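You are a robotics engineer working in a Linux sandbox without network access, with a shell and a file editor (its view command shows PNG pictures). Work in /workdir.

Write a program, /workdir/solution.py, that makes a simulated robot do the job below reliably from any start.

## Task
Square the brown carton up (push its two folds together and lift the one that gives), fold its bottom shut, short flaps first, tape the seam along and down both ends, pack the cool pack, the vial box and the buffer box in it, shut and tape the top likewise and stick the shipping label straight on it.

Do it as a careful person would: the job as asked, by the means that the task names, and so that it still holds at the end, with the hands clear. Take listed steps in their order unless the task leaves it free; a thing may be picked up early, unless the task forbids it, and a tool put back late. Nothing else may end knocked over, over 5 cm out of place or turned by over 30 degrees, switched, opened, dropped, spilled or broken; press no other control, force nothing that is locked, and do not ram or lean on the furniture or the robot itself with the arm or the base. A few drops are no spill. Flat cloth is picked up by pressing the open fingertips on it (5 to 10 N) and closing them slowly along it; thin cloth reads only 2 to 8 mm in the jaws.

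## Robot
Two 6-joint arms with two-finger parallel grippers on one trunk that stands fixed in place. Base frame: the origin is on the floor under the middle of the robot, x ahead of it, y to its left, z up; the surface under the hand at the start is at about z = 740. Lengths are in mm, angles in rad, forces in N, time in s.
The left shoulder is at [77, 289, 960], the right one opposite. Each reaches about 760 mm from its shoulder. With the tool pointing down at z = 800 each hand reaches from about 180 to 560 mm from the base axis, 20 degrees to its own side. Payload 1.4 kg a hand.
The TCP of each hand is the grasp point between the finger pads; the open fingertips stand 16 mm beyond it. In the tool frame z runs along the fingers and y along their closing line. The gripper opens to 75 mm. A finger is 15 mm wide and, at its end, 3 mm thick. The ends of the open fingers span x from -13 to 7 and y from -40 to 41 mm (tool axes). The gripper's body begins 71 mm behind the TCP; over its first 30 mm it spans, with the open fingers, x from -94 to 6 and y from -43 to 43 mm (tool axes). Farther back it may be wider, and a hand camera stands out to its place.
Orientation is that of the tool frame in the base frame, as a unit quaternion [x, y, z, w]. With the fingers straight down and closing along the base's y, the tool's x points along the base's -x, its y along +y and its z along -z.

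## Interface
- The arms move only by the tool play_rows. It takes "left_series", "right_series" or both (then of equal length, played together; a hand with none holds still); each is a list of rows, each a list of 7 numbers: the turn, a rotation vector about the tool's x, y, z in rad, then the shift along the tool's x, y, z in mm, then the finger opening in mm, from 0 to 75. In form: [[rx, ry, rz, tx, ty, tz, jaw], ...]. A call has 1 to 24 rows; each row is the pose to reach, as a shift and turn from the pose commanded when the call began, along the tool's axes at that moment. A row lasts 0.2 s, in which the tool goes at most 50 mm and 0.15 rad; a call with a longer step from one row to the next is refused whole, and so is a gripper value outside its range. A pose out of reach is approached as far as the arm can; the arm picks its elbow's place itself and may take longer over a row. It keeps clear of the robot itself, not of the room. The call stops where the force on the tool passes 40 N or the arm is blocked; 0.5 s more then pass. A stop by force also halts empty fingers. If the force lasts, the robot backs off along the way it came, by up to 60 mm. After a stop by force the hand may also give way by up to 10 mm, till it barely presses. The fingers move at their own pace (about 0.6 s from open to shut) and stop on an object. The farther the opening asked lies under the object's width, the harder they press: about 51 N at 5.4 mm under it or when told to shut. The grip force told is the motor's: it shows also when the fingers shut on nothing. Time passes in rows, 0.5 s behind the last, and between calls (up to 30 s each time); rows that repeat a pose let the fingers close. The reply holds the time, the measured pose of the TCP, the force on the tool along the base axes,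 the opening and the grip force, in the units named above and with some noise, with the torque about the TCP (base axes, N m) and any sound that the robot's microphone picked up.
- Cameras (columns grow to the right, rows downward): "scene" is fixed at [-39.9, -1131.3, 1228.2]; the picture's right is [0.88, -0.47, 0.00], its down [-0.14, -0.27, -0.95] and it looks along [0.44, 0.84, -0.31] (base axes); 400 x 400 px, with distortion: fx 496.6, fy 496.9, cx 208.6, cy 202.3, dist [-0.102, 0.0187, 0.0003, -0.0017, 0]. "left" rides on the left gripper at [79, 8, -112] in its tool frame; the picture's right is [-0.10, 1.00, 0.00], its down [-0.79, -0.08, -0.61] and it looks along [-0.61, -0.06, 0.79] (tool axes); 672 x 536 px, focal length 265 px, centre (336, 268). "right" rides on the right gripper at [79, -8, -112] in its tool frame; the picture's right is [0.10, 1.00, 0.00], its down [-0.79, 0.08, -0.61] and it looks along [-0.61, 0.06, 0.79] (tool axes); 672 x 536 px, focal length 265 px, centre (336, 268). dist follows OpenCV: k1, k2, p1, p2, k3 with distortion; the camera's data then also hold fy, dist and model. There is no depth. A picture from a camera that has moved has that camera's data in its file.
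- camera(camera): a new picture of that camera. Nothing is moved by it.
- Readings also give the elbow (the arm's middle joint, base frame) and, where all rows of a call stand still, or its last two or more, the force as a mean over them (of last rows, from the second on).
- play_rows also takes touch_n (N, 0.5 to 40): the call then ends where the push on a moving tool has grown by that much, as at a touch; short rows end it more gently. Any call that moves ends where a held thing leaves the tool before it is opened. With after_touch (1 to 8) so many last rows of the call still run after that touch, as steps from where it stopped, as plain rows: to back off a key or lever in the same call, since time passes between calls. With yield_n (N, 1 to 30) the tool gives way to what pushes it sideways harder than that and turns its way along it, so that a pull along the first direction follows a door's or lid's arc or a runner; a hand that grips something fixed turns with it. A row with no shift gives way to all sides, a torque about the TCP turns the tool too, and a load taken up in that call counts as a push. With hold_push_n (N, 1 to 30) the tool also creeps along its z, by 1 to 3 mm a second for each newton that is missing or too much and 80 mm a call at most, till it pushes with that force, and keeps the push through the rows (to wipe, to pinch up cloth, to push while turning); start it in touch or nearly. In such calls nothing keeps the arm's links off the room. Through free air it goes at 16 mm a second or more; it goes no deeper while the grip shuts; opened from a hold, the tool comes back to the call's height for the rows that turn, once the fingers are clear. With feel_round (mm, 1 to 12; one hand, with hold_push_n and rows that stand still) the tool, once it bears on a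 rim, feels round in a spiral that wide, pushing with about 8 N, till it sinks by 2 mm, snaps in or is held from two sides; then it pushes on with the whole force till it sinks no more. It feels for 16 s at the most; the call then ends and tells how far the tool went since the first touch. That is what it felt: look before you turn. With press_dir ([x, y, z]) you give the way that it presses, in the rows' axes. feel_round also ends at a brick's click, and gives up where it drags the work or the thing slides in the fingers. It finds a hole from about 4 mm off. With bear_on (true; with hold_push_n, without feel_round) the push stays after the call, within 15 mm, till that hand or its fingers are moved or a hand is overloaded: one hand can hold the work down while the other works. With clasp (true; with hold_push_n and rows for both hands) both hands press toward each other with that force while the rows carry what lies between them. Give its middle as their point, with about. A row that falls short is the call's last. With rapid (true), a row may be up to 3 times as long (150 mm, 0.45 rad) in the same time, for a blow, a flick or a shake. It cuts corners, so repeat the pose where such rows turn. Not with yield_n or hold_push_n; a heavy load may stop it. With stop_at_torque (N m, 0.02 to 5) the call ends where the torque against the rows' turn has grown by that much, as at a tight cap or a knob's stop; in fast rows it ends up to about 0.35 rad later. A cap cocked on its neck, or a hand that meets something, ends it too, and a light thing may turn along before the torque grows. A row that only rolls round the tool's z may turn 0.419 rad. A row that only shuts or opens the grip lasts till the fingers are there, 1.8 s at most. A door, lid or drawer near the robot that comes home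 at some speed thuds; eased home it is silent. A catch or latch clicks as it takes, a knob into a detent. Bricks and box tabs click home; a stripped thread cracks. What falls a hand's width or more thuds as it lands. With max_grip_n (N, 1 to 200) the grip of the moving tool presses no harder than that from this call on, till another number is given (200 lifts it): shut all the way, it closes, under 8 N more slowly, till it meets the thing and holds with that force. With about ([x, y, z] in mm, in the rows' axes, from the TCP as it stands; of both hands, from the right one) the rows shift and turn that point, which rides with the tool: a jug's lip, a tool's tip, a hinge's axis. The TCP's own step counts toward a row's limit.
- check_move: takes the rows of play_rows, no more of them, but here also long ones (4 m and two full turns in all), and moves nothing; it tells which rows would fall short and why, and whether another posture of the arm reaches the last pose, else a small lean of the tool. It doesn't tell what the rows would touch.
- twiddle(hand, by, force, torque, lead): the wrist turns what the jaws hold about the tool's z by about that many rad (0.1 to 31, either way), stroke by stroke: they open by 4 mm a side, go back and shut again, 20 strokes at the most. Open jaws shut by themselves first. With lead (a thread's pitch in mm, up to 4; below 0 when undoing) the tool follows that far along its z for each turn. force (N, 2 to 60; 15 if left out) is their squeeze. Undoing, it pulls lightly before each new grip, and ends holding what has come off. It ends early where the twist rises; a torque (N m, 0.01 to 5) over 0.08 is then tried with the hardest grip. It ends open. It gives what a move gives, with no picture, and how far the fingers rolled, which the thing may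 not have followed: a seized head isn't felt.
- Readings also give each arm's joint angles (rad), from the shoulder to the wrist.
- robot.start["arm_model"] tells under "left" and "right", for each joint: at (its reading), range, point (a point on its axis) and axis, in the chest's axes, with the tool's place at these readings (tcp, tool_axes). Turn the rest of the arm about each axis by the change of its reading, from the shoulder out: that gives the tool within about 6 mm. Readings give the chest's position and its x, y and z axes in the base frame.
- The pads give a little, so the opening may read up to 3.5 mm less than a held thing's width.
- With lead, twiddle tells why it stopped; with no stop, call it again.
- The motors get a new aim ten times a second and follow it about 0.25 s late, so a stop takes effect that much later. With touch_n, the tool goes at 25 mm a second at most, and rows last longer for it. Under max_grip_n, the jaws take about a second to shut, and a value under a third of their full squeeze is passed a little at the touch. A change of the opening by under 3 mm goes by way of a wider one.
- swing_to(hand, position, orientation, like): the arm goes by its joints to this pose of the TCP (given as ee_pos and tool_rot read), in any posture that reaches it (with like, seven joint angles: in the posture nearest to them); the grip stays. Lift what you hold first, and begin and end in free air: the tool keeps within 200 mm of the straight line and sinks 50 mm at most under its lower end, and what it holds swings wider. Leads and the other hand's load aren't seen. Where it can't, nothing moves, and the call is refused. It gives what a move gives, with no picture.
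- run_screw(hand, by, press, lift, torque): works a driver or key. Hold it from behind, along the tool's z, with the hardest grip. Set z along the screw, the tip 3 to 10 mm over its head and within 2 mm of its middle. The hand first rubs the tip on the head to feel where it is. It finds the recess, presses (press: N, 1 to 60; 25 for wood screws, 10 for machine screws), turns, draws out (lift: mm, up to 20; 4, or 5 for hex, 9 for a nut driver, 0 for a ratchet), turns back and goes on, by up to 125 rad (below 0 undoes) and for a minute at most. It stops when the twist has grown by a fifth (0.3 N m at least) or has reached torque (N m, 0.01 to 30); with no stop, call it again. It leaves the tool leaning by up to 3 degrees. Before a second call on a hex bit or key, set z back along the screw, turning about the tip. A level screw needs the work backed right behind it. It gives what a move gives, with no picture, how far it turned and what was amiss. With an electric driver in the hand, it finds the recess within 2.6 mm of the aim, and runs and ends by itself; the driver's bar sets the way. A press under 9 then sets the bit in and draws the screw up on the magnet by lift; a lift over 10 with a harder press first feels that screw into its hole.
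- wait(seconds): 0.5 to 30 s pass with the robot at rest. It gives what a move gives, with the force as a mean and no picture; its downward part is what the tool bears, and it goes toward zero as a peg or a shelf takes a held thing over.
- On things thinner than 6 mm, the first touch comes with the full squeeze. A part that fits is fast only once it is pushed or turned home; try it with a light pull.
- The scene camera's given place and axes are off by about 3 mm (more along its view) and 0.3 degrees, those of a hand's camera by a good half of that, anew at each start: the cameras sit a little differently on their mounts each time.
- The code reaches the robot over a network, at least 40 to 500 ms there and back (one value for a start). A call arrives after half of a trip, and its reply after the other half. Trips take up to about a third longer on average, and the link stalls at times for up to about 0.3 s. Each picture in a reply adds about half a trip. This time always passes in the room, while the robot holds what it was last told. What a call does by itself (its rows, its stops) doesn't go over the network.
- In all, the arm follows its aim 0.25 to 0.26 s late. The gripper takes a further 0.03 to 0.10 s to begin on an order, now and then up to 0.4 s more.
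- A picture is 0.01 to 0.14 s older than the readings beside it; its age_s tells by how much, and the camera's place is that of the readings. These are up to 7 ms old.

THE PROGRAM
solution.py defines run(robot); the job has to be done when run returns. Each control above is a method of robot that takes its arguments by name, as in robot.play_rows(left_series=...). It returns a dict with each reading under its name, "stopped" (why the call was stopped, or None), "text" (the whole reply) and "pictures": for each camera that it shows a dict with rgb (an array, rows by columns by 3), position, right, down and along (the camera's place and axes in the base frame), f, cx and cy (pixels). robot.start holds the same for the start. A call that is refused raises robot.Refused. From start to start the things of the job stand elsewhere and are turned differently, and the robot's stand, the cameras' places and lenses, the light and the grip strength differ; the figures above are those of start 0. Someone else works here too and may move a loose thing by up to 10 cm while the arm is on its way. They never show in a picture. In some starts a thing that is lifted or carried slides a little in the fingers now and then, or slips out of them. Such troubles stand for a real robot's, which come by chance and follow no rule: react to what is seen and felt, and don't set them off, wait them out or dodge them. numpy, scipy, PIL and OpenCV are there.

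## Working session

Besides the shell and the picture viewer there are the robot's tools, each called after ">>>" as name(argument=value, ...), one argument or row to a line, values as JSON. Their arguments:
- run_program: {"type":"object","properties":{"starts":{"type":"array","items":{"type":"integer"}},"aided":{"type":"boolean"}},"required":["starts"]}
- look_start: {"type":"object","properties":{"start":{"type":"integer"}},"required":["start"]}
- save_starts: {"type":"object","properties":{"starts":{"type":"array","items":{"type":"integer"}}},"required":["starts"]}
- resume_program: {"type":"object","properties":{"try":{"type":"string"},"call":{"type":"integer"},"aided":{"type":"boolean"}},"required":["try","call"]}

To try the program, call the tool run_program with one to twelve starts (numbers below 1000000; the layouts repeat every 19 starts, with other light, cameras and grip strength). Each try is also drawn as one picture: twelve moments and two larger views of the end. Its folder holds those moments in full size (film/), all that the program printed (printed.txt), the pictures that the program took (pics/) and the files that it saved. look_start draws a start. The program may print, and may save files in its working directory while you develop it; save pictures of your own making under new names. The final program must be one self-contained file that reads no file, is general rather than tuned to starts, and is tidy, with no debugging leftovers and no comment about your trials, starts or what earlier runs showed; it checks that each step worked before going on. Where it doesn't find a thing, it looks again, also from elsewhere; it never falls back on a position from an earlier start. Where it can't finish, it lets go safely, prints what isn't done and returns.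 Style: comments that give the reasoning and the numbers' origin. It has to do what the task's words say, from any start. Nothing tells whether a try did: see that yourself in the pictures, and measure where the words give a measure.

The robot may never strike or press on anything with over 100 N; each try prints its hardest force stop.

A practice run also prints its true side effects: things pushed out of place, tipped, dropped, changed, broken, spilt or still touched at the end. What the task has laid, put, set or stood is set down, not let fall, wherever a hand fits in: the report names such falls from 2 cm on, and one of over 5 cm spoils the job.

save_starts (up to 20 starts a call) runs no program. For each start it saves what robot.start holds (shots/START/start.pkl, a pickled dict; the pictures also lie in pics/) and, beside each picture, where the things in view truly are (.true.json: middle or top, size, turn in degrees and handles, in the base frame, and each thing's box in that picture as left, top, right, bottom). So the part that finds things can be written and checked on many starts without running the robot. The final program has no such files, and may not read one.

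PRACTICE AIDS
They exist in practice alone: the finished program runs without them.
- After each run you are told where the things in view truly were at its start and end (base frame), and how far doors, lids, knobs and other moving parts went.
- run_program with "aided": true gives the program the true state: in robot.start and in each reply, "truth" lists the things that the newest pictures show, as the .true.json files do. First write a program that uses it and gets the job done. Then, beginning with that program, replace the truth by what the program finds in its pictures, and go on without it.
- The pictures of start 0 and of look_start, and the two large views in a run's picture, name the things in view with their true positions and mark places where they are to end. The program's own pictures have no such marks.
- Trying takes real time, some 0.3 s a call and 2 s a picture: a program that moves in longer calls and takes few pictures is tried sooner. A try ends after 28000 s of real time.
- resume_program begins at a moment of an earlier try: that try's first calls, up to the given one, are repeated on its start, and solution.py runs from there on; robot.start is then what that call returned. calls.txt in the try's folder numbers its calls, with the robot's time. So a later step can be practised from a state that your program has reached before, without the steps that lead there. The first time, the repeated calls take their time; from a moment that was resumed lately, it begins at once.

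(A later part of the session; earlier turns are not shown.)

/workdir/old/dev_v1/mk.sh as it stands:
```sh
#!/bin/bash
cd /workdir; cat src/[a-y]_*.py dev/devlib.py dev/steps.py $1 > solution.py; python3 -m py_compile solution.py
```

View /workdir/tmp/m.png

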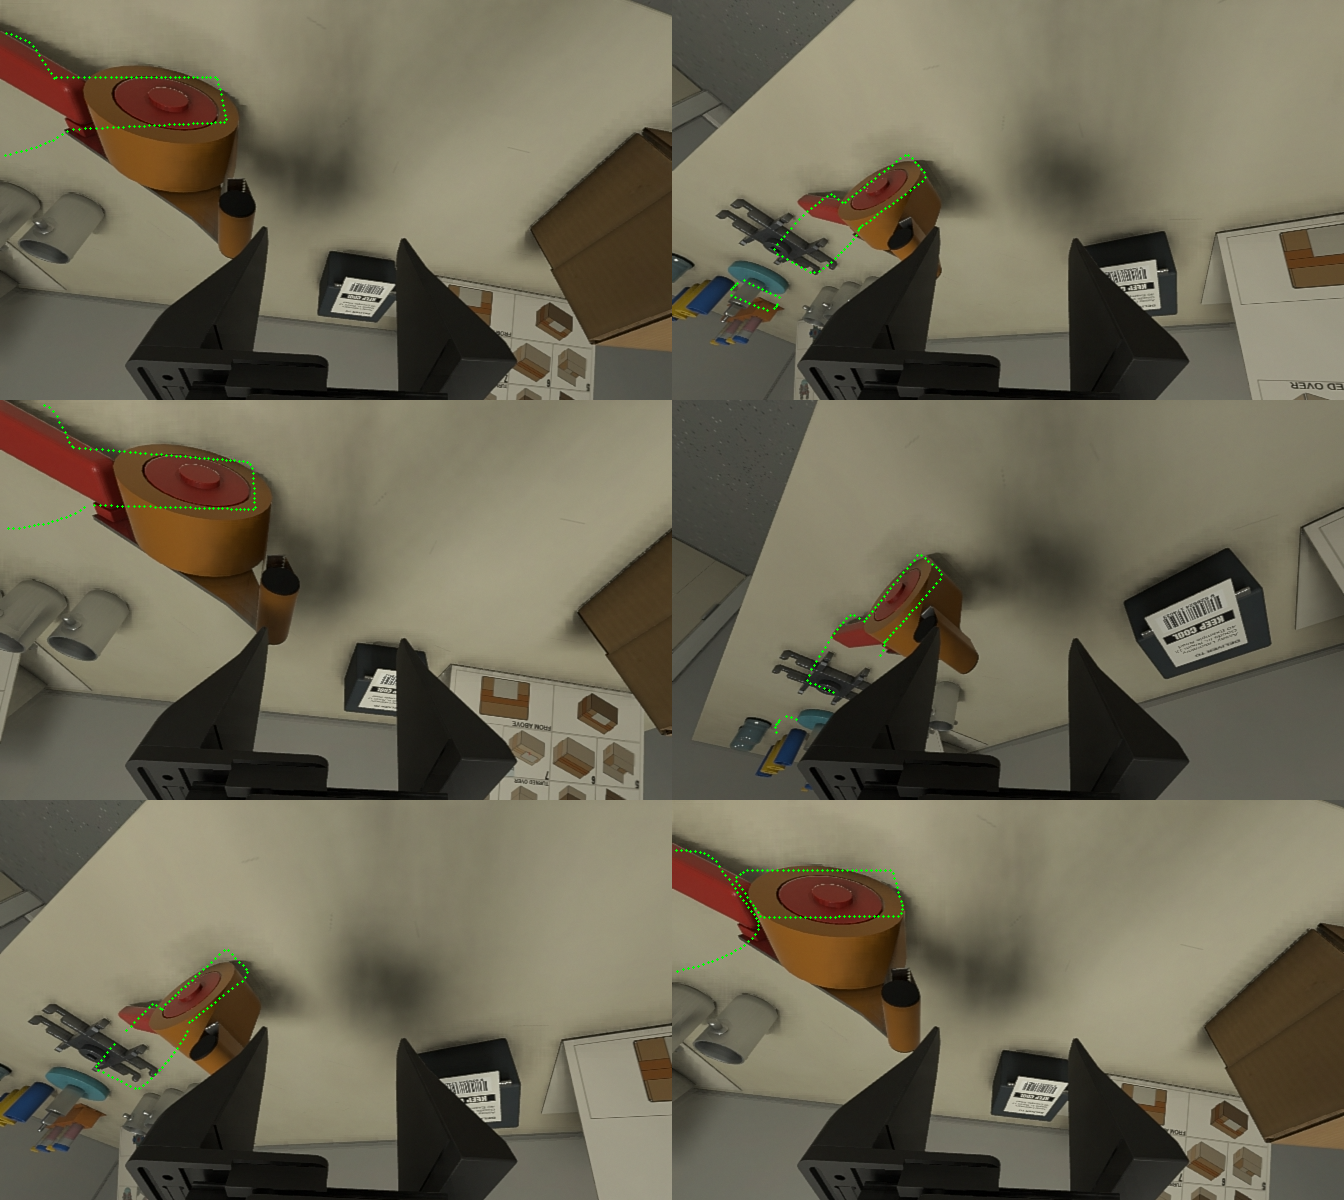

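```bash
cd /workdir && wc -l src/*.py && ls runs | tail -12 && cat dev/mk.sh && cat tmp/t22.py
```

```text
   483 src/a_motion.py
   183 src/b_room.py
   167 src/c_sight.py
   282 src/d_shapes.py
   120 src/e_calibration.py
   192 src/f_finding.py
   157 src/g_looking.py
   105 src/h_handling.py
   354 src/i_carton.py
   166 src/j_tape.py
   116 src/k_packing.py
   106 src/l_label.py
   236 src/m_plan.py
   158 src/z_job.py
  2825 total
075_start7
075_start9
076_start0
076_start1
076_start14
076_start15
076_start17
076_start18
076_start2
076_start4
076_start5
076_start8
#!/bin/bash
cd /workdir; cat src/*.py dev/harness.py $1 > solution.py; python3 -m py_compile solution.py
exec(open('/workdir/dev/rv.py').read())
d=sys.argv[1]; ims=[]
for a in map(int,sys.argv[2:]):
    V=list(rviews(d,a,a+3).values())[:2]
    grid=whole_table(35); print(a,[(f.p.round(),deg(f.yaw).round(),np.round(s)) for f,s in map(oblong, patches(vote(V, 'red', grid) > 0.5, grid, 900)[:3])])
    def best_fit(G,views,least,**o):
        S=[fit(g,views,**o) for g in G]; print('  ',[(getattr(s,'rests_on','flat'),round(s.support,2)) for s in S]); return max(S,key=lambda s:s.support,default=None)
    find_gun(V); g=find_fallen_gun(V)
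    if g: print('  ',g.frame@g.lie@(0,0,29),deg(g.frame.yaw),[{k:t[k] for k in('centre','yaw','tilt')} for t in [V[0].truth.get('red tape gun')] if t])
    for v in V:
        im=v.rgb.copy()
        if g:
            for p in outline(v,g.solids())[1]: cv2.circle(im,(int(p[0]),int(p[1])),1,(0,255,0),-1)
        ims.append(im[:400])
save(ims,2)
```

```bash
cd /workdir && cat src/d_shapes.py src/f_finding.py
```

```text
# -------------------------------------------------------------------- shapes

class Shape:
    """Convex solids of one colour whose place follows from the parameters x: x, y, yaw, the
    height over the nominal one, and any more that a kind of shape adds."""
    colour = 'card'
    enough = 0.6    # the share of its outline that has to be found
    blocks = None, []       # the bounds, and the parameters for which they were worked out

    def __init__(self, frame, *more):
        self.x = np.r_[frame.p[:2], frame.yaw, 0.0, more]
        self.spread = np.r_[30, 30, 0.3, 0.3, [0.3] * len(more)]
        self.support = 0.0      # the share of its outline that the last fit found in the pictures

    @property
    def frame(self):
        return Pose((*self.x[:2], TABLE + self.x[3]), rz(self.x[2]))

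    def parts(self):
        raise NotImplementedError

    def solids(self):
        frame = self.frame
        return [frame @ part for part in self.parts()]

    def slopes(self):
        """The derivatives of the solids' corners by each parameter."""
        here, other, slopes = np.vstack(self.solids()), copy.copy(self), []
        for step in np.eye(len(self.x)) / 1000:
            other.x = self.x + step
            slopes.append(1000 * (np.vstack(other.solids()) - here))
        return np.array(slopes)

    def bounds(self):
        """The room that it takes up, as the arguments of Blocks in its own frame."""
        points = np.vstack(self.parts())
        return [(points.min(axis=0), points.max(axis=0))]

    def gaps(self, balls):
        if not np.array_equal(self.x, self.blocks[0]):
            self.blocks = self.x.copy(), [Block(self.frame, *bound) for bound in self.bounds()]
        return np.min([block.gaps(balls) for block in self.blocks[1]], axis=0)

    def gap(self, balls):
        return self.gaps(balls).min()

    def balls(self):
        return np.vstack([Block(Pose(), *bound).balls() for bound in self.bounds()])

    def moved(self, frame):
        other = copy.copy(self)
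        other.x = np.r_[frame.p[:2], frame.yaw, frame.p[2] - TABLE, self.x[4:]]
        return other


# The carton: 220 x 150 x 101 mm inside, of 3.5 mm board. Its long flaps hinge 50.7 mm from the
# middle plane and its short ones 47 mm, so that they lie under the long ones; all are 76 mm long.
LONG, SHORT, BOARD, FLAP = 110.0, 75.0, 3.5, 75.8
LONG_HINGE, SHORT_HINGE = 50.7, 47.0
LEFT_FOLD, RIGHT_FOLD = 111.5, -261.5


class Flat(Shape):
    """The flat carton. Its frame lies under the long wall that rests on the table, with y
    toward the fold at that wall's end."""

    @property
    def middle(self):
        return self.frame @ Pose((0, -SHORT, 0))

    def parts(self):
        def panel(half, a, b):      # a, b: y and middle height of its two ends
            return np.array([(x, y, z + up) for x in (-half, half) for y, z in (a, b) for up in (-1.75, 1.75)])
        wall, long_end, short_end = LONG_HINGE, LONG_HINGE + FLAP, SHORT_HINGE + FLAP
        return [panel(wall, (LEFT_FOLD, 3.5), (-40, 10.6)), panel(wall, (-40, 10.6), (RIGHT_FOLD, 9)),
                panel(long_end, (107, 1.75), (-107, 1.75)), panel(long_end, (-43, 10.6), (-257, 10.6)),
                panel(short_end, (107, 5.3), (-37, 10.4)), panel(short_end, (-113, 1.9), (-257, 7))]


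class Box(Shape):
    """The squared carton, with y along it. More parameters: its skew, and the angles of the
    upper left, right, near and far flaps (0 upright, pi / 2 shut). It stands on its open lower
    flaps ('stilts'), on a shut end ('upright'), or lies on a long wall with the upper end
    toward the robot ('lying') or, with the far end shut, likewise ('lying shut')."""
    enough = 0.7

    def __init__(self, frame, stance, flaps=(0, 0, 0, 0)):
        super().__init__(frame, 0.0, *flaps)
        self.stance = stance
        self.spread[4:] = 0.1, 0.15, 0.15, 0.15, 0.15

    def with_flaps(self, flaps):
        box = self.moved(self.frame)
        box.x[5:] = flaps
        return box

    def skewed(self, skew):
        """The lying carton, leaning by this angle on the same lower wall."""
        box = self.moved(self.frame @ Pose((0, SHORT * (np.sin(skew) - np.sin(self.x[4])), 0)))
        box.x[4] = skew
        return box

    @property
    def middle(self):
        height = {'stilts': LONG_HINGE + FLAP, 'upright': LONG_HINGE + 1.5}.get(self.stance, SHORT * np.cos(self.x[4]) + BOARD)
        return self.frame + height * Z

    @property
    def lid(self):
        """The middle of the upper end, on the face of its shut flaps."""
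        return self.middle + (LONG_HINGE + 3) * Z

    def parts(self):
        u, v = SHORT + BOARD, LONG + BOARD
        parts = [corners((-u, -v, -LONG_HINGE), (u, v, LONG_HINGE - 1))]
        ends = [(1, self.x[5:])] + [(-1, np.zeros(4))] * (self.stance in ('stilts', 'lying'))
        for up, angles in ends:
            for (out, reach, half, hinge), angle in zip(
                    ((Y, LONG, SHORT - 3, SHORT_HINGE), (-Y, LONG, SHORT - 3, SHORT_HINGE),
                     (-X, SHORT, LONG - 3, LONG_HINGE), (X, SHORT, LONG - 3, LONG_HINGE)), angles):
                along, face = up * np.cos(angle) * Z - np.sin(angle) * out, np.cos(angle) * out + up * np.sin(angle) * Z
                basis = np.array([along, face, cross(out, Z)])
                parts.append(reach * out + up * hinge * Z + corners((0, 0, -half), (FLAP, BOARD, half)) @ basis)
        shear = np.array([[np.cos(self.x[4]), 0, 0], [np.sin(self.x[4]), 1, 0], [0, 0, 1]])
        turn = ry(-np.pi / 2) if self.stance.startswith('lying') else np.eye(3)
        return [part @ (turn @ shear).T + (self.middle.p - self.frame.p) for part in parts]


# Length, width and height as they lie at first; the colour of the outline and the one to search for.
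ITEMS = {'cool pack': ((113, 55, 24), 'blue', 'blue'), 'vial box': ((105, 52, 40), 'white', 'purple'),
         'buffer box': ((85, 46, 36), 'yellow or dark', 'yellow')}


class Item(Shape):
    enough, weight, balance = 0.4, 1.0, np.zeros(3)

    def __init__(self, frame, name, size=None):
        super().__init__(frame)
        self.name, self.size, self.colour = name, vec(*(size or ITEMS[name][0])), ITEMS[name][1]
        self.width = self.size[1]

    def parts(self):
        return [corners(self.size * (-0.5, -0.5, 0), self.size * (0.5, 0.5, 1))]

    def bounds(self):
        # The cool pack's cap stands out of one of its ends by 9 mm.
        size = self.size + 18 * (self.size == 113)
        return [(size * (-0.5, -0.5, 0), size * (0.5, 0.5, 1))]


def drum(centre, radius, low, high):
    turn = np.arange(20) * np.pi / 10
    return np.array([(centre[0] + radius * np.cos(a), centre[1] + radius * np.sin(a), z) for a in turn for z in (low, high)])


class Gun(Shape):
    """The red hub and handle of the tape gun as it lies on its side, with x from handle to roller."""
    colour = 'red'
    name, width = 'tape gun', 22.0
    HUB, ROLLER = vec(37, 8, 54), vec(143, -52, 29)
    weight, balance = 6.0, vec(15, -5, 25)      # N, from the arm's sag under it; and where that acts

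    def parts(self):
        return [drum(self.HUB, 37, 53, 54), corners((-152, -27, 13), (-24, -9, 45))]

    def bounds(self):
        return [((37, 8, 0), (37, 8, 58), 55), ((-152, -28, 0), (-24, -7, 45)), ((-45, -25, 0), (0, 25, 5)),
                ((80, -45, 0), (115, 0, 54)), ((115, -64, 0), (155, -28, 54))]


class FallenGun(Shape):
    """The roll, handle and roller of a gun that has slipped and come to rest in another way."""
    colour, name, weight, enough = 'red or tape', Gun.name, Gun.weight, 0.45
    PARTS = [drum(Gun.HUB, 55, 4, 54), corners((-152, -27, 13), (-24, -9, 45)), drum(Gun.ROLLER, 11.5, 4, 54)]
    # It rests on its roll or roller together with the handle's end, or on its hub.
    TURNS = {'roll': ry(-rad(21.4)) @ rx(-np.pi / 2), 'roller': ry(-rad(6.9)) @ rx(np.pi / 2), 'hub': rx(np.pi)}

    def __init__(self, frame, rests_on):
        super().__init__(frame)
        self.rests_on, self.lie = rests_on, self.touching(self.TURNS[rests_on])
        self.width, self.balance = Gun.width if rests_on == 'hub' else 32.0, self.lie @ Gun.balance

    @classmethod
    def touching(cls, turn):
        """The gun's own frame, so turned, when its lowest point is at height zero."""
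        points = np.vstack(cls.PARTS + [drum(Gun.HUB, 15, 0, 58)])
        return Pose(-Z * (points @ turn[2]).min(), turn)

    def parts(self):
        return [self.lie @ part for part in self.PARTS]

    def bounds(self):
        return [(part.min(axis=0) - (0, 4, 0), part.max(axis=0) + (0, 4, 0)) for part in self.parts()]


class Label(Shape):
    """The label on its feeder; x runs along it from the end that stands free."""
    colour = 'paper'
    HEIGHT = 75.0

    def parts(self):
        return [corners((-57, -38, self.HEIGHT - 0.1), (57, 38, self.HEIGHT))]

    def bounds(self):
        return [((-34, -60, 0), (86, 60, self.HEIGHT)), ((-57, -38, self.HEIGHT - 3), (0, 38, self.HEIGHT))]


def outline(view, solids):
    """Points on the solids' common outline, each as a blend of two corners, with its outward normal."""
    cover, found, first = np.zeros((HIGH, WIDE), np.uint8), [], 0
    for solid in solids:
        pixels, near = np.clip(view.project(solid), -9000, 9000), view.depth(solid) < 20
        hull = cv2.convexHull(pixels.astype(np.float32), returnPoints=False).ravel()
        cv2.fillConvexPoly(cover, np.round(pixels[hull] * 8).astype(np.int32), 1, shift=3)
        for a, b in zip(hull, np.roll(hull, -1)):
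            count = min(int(np.linalg.norm(pixels[b] - pixels[a]) / 5 + 0.5), 60)
            if count and not (near[a] or near[b]):
                normal = unit(pixels[b] - pixels[a])[::-1] * (1, -1)
                found += [(first + a, first + b, (k + 0.5) / count, *normal) for k in range(count)]
        first += len(solid)
    found = np.reshape(found, (-1, 5))
    blend = np.zeros((len(found), first))
    blend[np.arange(len(found)), found[:, 0].astype(int)] = 1 - found[:, 2]
    blend[np.arange(len(found)), found[:, 1].astype(int)] = found[:, 2]
    pixels, normals = view.project(blend @ np.vstack(solids)), found[:, 3:]
    keep = ((pixels > 4) & (pixels < (WIDE - 5, HIGH - 5))).all(axis=1)
    for out, blocked in ((2.5, cover > 0), (0, view.hidden)):
        column, row = np.round(pixels[keep] + out * normals[keep]).astype(int).T
        keep[keep] = ~blocked[row, column]
    return blend[keep], pixels[keep], normals[keep]


def outline_misses(view, shape, slopes, reach):
    """How far (pixels) the shape's outline lies beyond the colour's edge, where one is within
    reach; the derivatives of that by the parameters and by the view's turn and shift; and the
    number of outline points in sight."""
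    solids = shape.solids()
    blend, pixels, normals = outline(view, solids)
    if not len(pixels):
        return np.zeros(0), np.zeros((0, len(shape.x))), np.zeros((0, 6)), 0
    steps = np.arange(-int(2 * reach) - 5, int(2 * reach) + 6) / 2
    lines = (pixels[:, None] + normals[:, None] * steps[:, None]).astype(np.float32)
    sure, contrast, hidden = (cv2.remap(image, lines, None, cv2.INTER_LINEAR, borderMode=cv2.BORDER_REPLICATE).astype(float)
                              for image in (*view.tone(shape.colour), view.hidden.view(np.uint8)))
    fall = np.maximum(contrast[:, 3:-7] - contrast[:, 7:-3], 0)
    real = (sure[:, :-10] - sure[:, 10:] > 115) & (hidden[:, :-10] + hidden[:, 10:] == 0)
    fall = fall * real
    best = (fall * np.exp(-(steps[5:-5] / reach) ** 2)).argmax(axis=1)
    around = fall * (np.abs(np.arange(fall.shape[1]) - best[:, None]) <= 3)
    around = np.maximum(around - 0.5 * around.max(axis=1, keepdims=True), 0)
    found = around.sum(axis=1) > 0
    miss = -(around[found] @ steps[5:-5]) / around[found].sum(axis=1)

    points, normals = blend[found] @ np.vstack(solids), normals[found]
    local = (points - view.pose.p) @ view.pose.R
    by_point = np.c_[normals, -(normals * local[:, :2]).sum(axis=1) / local[:, 2]] @ view.pose.R.T * view.f / local[:, 2:]
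    by_shape = (by_point * (blend[found] @ slopes)).sum(axis=2).T
    by_view = np.c_[np.cross(by_point, points - view.pose.p) / 1000, -by_point]
    return miss, by_shape, by_view, len(pixels)


def fit(shape, views, reaches=(24, 16, 10, 6, 4, 3, 3)):
    """Moves the shape onto its outline in the views, and notes how much of that it finds. Each
    view may be off by a little of its own: 2 mrad and 0.7 mm."""
    first, count = shape.x.copy(), len(shape.x)
    for reach in reaches:
        normal, gradient = np.diag(shape.spread ** -2.0), (shape.x - first) / shape.spread ** 2
        good, total, by_corner = 0, 0, shape.slopes()
        for view in views:
            miss, by_shape, by_view, seen = outline_misses(view, shape, by_corner, reach)
            weight = 0.5 / (1 + (2.5 * miss / reach) ** 2) / max(1, reach / 4)
            slopes = np.c_[by_shape, by_view]
            both, pull = slopes.T @ (slopes * weight[:, None]), slopes.T @ (weight * miss)
            share = np.linalg.solve(both[count:, count:] + np.diag([1 / 4] * 3 + [2] * 3), both[count:, :count]).T
            normal += both[:count, :count] - share @ both[count:, :count]
            gradient += pull[:count] - share @ pull[count:]
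            good, total = good + (np.abs(miss) < 2.5).sum(), total + seen
        shape.x -= np.linalg.solve(normal, gradient)
    shape.support = good / max(total, 25)
    return shape


# ------------------------------------------------------------ finding things

def patches(mask, points, smallest):
    """The connected patches of a mask with at least so many mm², the largest first, as xy points."""
    labels, count = ndimage.label(mask)
    cell = np.linalg.norm(points[1, 0] - points[0, 0]) ** 2
    sizes = np.bincount(labels.ravel(), minlength=count + 1)[1:] * cell
    return [points[labels == k + 1][:, :2] for k in np.argsort(-sizes) if sizes[k] >= smallest]


def oblong(patch):
    """The frame (x along it) and the sides of the least rectangle round a patch."""
    centre, sides, angle = cv2.minAreaRect(patch.astype(np.float32))
    return Pose((*centre, TABLE), rz(rad(angle + 90 * (sides[1] > sides[0])))), sorted(sides, reverse=True)


def closed(mask, cells):
    return cv2.morphologyEx(mask.astype(np.uint8), cv2.MORPH_CLOSE, np.ones((cells, cells))) > 0


def nearest(views, point, count):
    """The views that show a point best."""
    def merit(view):
        seen = view.sample(view.rgb, plane(Pose(point), (-60, -60), (61, 61), 30))[1].mean()
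        sight = view.pose.p - point
        return seen * sight[2] / np.linalg.norm(sight) ** 2
    return sorted(views, key=merit, reverse=True)[:count]


def best_fit(guesses, views, least_support, **options):
    shapes = [fit(guess, nearest(views, guess.frame.p, 5), **options) for guess in guesses]
    return max((shape for shape in shapes if shape.support >= least_support), key=lambda shape: shape.support, default=None)


def find_flat(views):
    grid = whole_table(8)
    mask = cv2.morphologyEx(np.uint8(vote(views, 'card', grid) > 0.55), cv2.MORPH_OPEN, np.ones((9, 9))) > 0
    for patch in patches(mask, grid, 30000)[:1]:
        # Things that touch it may spoil the patch, so lay its known size over that at all angles.
        cells = patch[::7]
        def cover(yaw):
            local = cells @ rz(yaw)[:2, :2]
            middle = np.median(local, axis=0)
            return (np.abs(local - middle) < (125, 185)).all(axis=1).sum(), rz(yaw)[:2, :2] @ middle
        yaw = max(rad(np.arange(-90, 90)), key=lambda yaw: cover(yaw)[0])
        middle = Pose((*cover(yaw)[1], TABLE), rz(yaw))
        flat = best_fit([Flat(middle @ Pose((0, 75, 0)))], views, 0.35)
        if flat is None:
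            return None
        # The slits between the upper flaps lie 35 mm off the middle, toward the left fold.
        middle = flat.frame @ Pose((0, -75, 12))
        def slit(frame):
            grid = plane(frame, (-120, 23), (121, 48), 1)
            shade = [view.sample(view.rgb[..., 0], grid) for view in nearest(views, frame.p, 6)]
            rows = np.vstack([light[seen.all(axis=1) & (np.abs(np.arange(-120, 121)) > 56)] for light, seen in shade]) + 1.0
            return np.mean(1 - rows[:, 8:17].min(axis=1) / np.median(rows, axis=1)) if len(rows) else 0
        middle = max((middle, middle @ Pose(R=rz(np.pi))), key=slit)
        return fit(Flat(middle @ Pose((0, 75, 0))), nearest(views, middle.p, 8), (6, 4, 3))
    return None


def find_item(name, views, faces=1):
    """The item as it lay at first or, after a fall, on any of its three faces; or None."""
    (length, width, height), _, colour = ITEMS[name]
    grid = whole_table(height)
    mask = closed(vote(views, colour, grid) > 0.5, 5)
    best = None
    for patch in patches(mask, grid, 250 if colour == 'purple' else 900)[:2]:
        frame, _ = oblong(patch)
        # The vial box is found by its stripe, which runs along one edge.
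        shifts = (-21, 21) if colour == 'purple' else (0,)
        for size in ((length, width, height), (length, height, width), (width, height, length))[:faces]:
            guesses = [Item(frame @ Pose((0, shift, 0)), name, size) for shift in shifts]
            item = best_fit(guesses, views, 0.3, reaches=(14, 10, 7, 5, 4, 3))
            if item and (best is None or item.support > best.support + 0.12):
                best = item
    return best


def find_gun(views):
    grid = whole_table(45)
    red = patches(vote(views, 'red', grid) > 0.5, grid, 900)[:4]
    guesses = []
    for hub, handle in itertools.permutations(red, 2):
        way = hub.mean(axis=0) - handle.mean(axis=0)
        if 80 < np.linalg.norm(way) < 170 and oblong(handle)[1][0] / oblong(handle)[1][1] > oblong(hub)[1][0] / oblong(hub)[1][1]:
            turn = rz(np.arctan2(way[1], way[0]) - np.arctan2(26, 125))
            guesses.append(Gun(Pose(np.r_[hub.mean(axis=0), TABLE] - turn @ Gun.HUB, turn)))
    return best_fit(guesses, views, 0.4)


def find_fallen_gun(views):
    grid, guesses = whole_table(35), []
    for frame, (length, width) in map(oblong, patches(vote(views, 'red', grid) > 0.5, grid, 900)[:3]):
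        for rests_on, turn in itertools.product(FallenGun.TURNS, (0, np.pi) if length > 2 * width else ()):
            gun = FallenGun(Pose(), rests_on)
            guesses.append(gun.moved(frame @ Pose(R=rz(turn)) @ Pose(gun.lie @ (-88, -18, 29) * (-1, -1, 0))))
    return best_fit(guesses, views, FallenGun.enough, reaches=(30, 24, 16, 10, 6, 4, 3))


def find_label(views):
    """White paper of the label's size, with none round it."""
    grid = whole_table(Label.HEIGHT)
    paper = np.float32(vote(views, 'paper', grid))
    x, y = np.meshgrid(*[np.arange(-90, 91, 2.0)] * 2, indexing='ij')
    options = []
    for yaw in rad(np.arange(-60, 61, 5)):
        along, across = np.abs(np.cos(yaw) * x + np.sin(yaw) * y), np.abs(np.cos(yaw) * y - np.sin(yaw) * x)
        inner = (along < 57) & (across < 38)
        rim = (along < 72) & (across < 53) & ~inner
        score = cv2.filter2D(paper, -1, np.float32(inner / inner.sum() - rim / rim.sum()), borderType=cv2.BORDER_REPLICATE)
        at = np.unravel_index(score.argmax(), score.shape)
        options.append((score[at], Pose(grid[at], rz(yaw))))
    score, frame = max(options, key=lambda option: option[0])
    return best_fit([Label(frame)], views, Label.enough, reaches=(8, 6, 4, 3, 3)) if score > 0.5 else None


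def find_box(views, stance, flaps):
    """The squared carton, from the patch that all views see as cardboard a little over the table."""
    grid = whole_table(40)
    mask = cv2.morphologyEx(np.uint8(vote(views, 'card', grid) > 0.8), cv2.MORPH_OPEN, np.ones((15, 15))) > 0
    guesses = [Box(Pose((*np.median(patch, axis=0), TABLE), rz(yaw)), stance, flaps)
               for patch in patches(mask, grid, 12000)[:2] for yaw in rad(np.arange(-75, 90, 30))]
    return best_fit(guesses, views, 0.5, reaches=(40, 30, 24, 16, 10, 6, 4, 3))


def find_leaflet(views, pairs):
    """The leaning plane that holds the most of the matched spots behind the work."""
    pairs = pairs[np.abs(ray_misses(views, pairs)[0]) < 1.5]
    places, turns = np.array([view.pose.p for view in views]), np.array([view.pose.R for view in views])
    i, j = pairs[:, :2].astype(int).T
    a, b = np.einsum('nij,nj->ni', turns[i], pairs[:, 2:5]), np.einsum('nij,nj->ni', turns[j], pairs[:, 5:])
    normal = np.cross(a, b)
    square = (normal ** 2).sum(axis=1)
    spots = (places[i] + a * ((np.cross(places[j] - places[i], b) * normal).sum(axis=1) / (square + 1e-9))[:, None])[square > 0.04]
    spots = spots[((spots > (450, -600, TABLE + 15)) & (spots < (950, 600, TABLE + 290))).all(axis=1)]
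    best = 40, None
    for turn in (rz(yaw) @ ry(lean) for yaw in rad(np.arange(-40, 41)) for lean in rad(np.arange(14, 38, 2))):
        counts = np.histogram(spots @ turn[:, 0], np.arange(-300, 900, 3))[0]
        counts = counts[1:] + counts[:-1]
        best = max(best, (counts.max(), (turn, 3 * counts.argmax() - 297)), key=lambda option: option[0])
    if best[1] is None:
        return None
    turn, depth = best[1]
    local = spots @ turn
    across = np.percentile(local[np.abs(local[:, 0] - depth) < 4, 1], (1, 99))
    # It is 420 mm wide and 300 mm long up its slope, and its foot stands out by 10 mm.
    foot = turn @ (depth, across.mean(), (TABLE - turn[2, 0] * depth) / turn[2, 2])
    half = max(210, 420 - np.ptp(across) / 2 - 20)
    return Block(Pose(foot, turn), (-10, -half, -100), (150, half, 305))


class Ground:
    """Where things may be put: the table, where it is bare or only the job's things stand on it."""

    def __init__(self, views, things):
        self.grid = whole_table()
        cells = np.c_[self.grid.reshape(-1, 3), np.zeros(self.grid[..., 0].size)]
        taken = np.min([thing.gaps(cells) for thing in things], axis=0).reshape(self.grid.shape[:2]) < 25
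        bare = cv2.morphologyEx(np.uint8(vote(views, 'table', self.grid) > 0.3), cv2.MORPH_OPEN, np.ones((5, 5))) > 0
        labels, _ = ndimage.label(bare | taken)
        bare &= labels == np.bincount(labels[labels > 0]).argmax()
        table = np.zeros(bare.shape, np.uint8)
        cv2.fillConvexPoly(table, cv2.convexHull(cv2.findNonZero(np.uint8(bare))), 1)
        # Whatever else stands there shows edges from all sides, even if it has the table's colour.
        free = (table > 0) & closed(taken | bare & (vote(views, 'smooth', self.grid) > 0.12), 7)
        labels, _ = ndimage.label(~free)
        free |= (np.bincount(labels.ravel()) < 150)[labels]
        self.room = self.distances(free)

    @staticmethod
    def distances(free):
        return 2 * cv2.distanceTransform(np.pad(np.uint8(free), 1), cv2.DIST_L2, cv2.DIST_MASK_PRECISE)[1:-1, 1:-1]

    def cells(self, balls):
        return (balls[..., :2] - self.grid[0, 0, :2]) / 2

    def room_among(self, balls, height):
        """For each cell, the distance to the nearest of these balls below a height."""
        taken, over = np.zeros(self.room.shape, np.uint8), np.maximum(balls[:, 2] - TABLE - height, 0)
        for (row, column), radius, rise in zip(np.round(self.cells(balls)).astype(int), balls[:, 3], over):
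            if rise <= radius:
                cv2.circle(taken, (int(column), int(row)), int(np.sqrt(radius ** 2 - rise ** 2) / 2), 1, -1)
        return self.distances(~closed(taken, 13))

    def gaps(self, balls, room=None):
        return ndimage.map_coordinates(self.room if room is None else room, np.moveaxis(self.cells(balls), -1, 0), order=0)

    def gap(self, balls):
        return self.gaps(balls).min()
```

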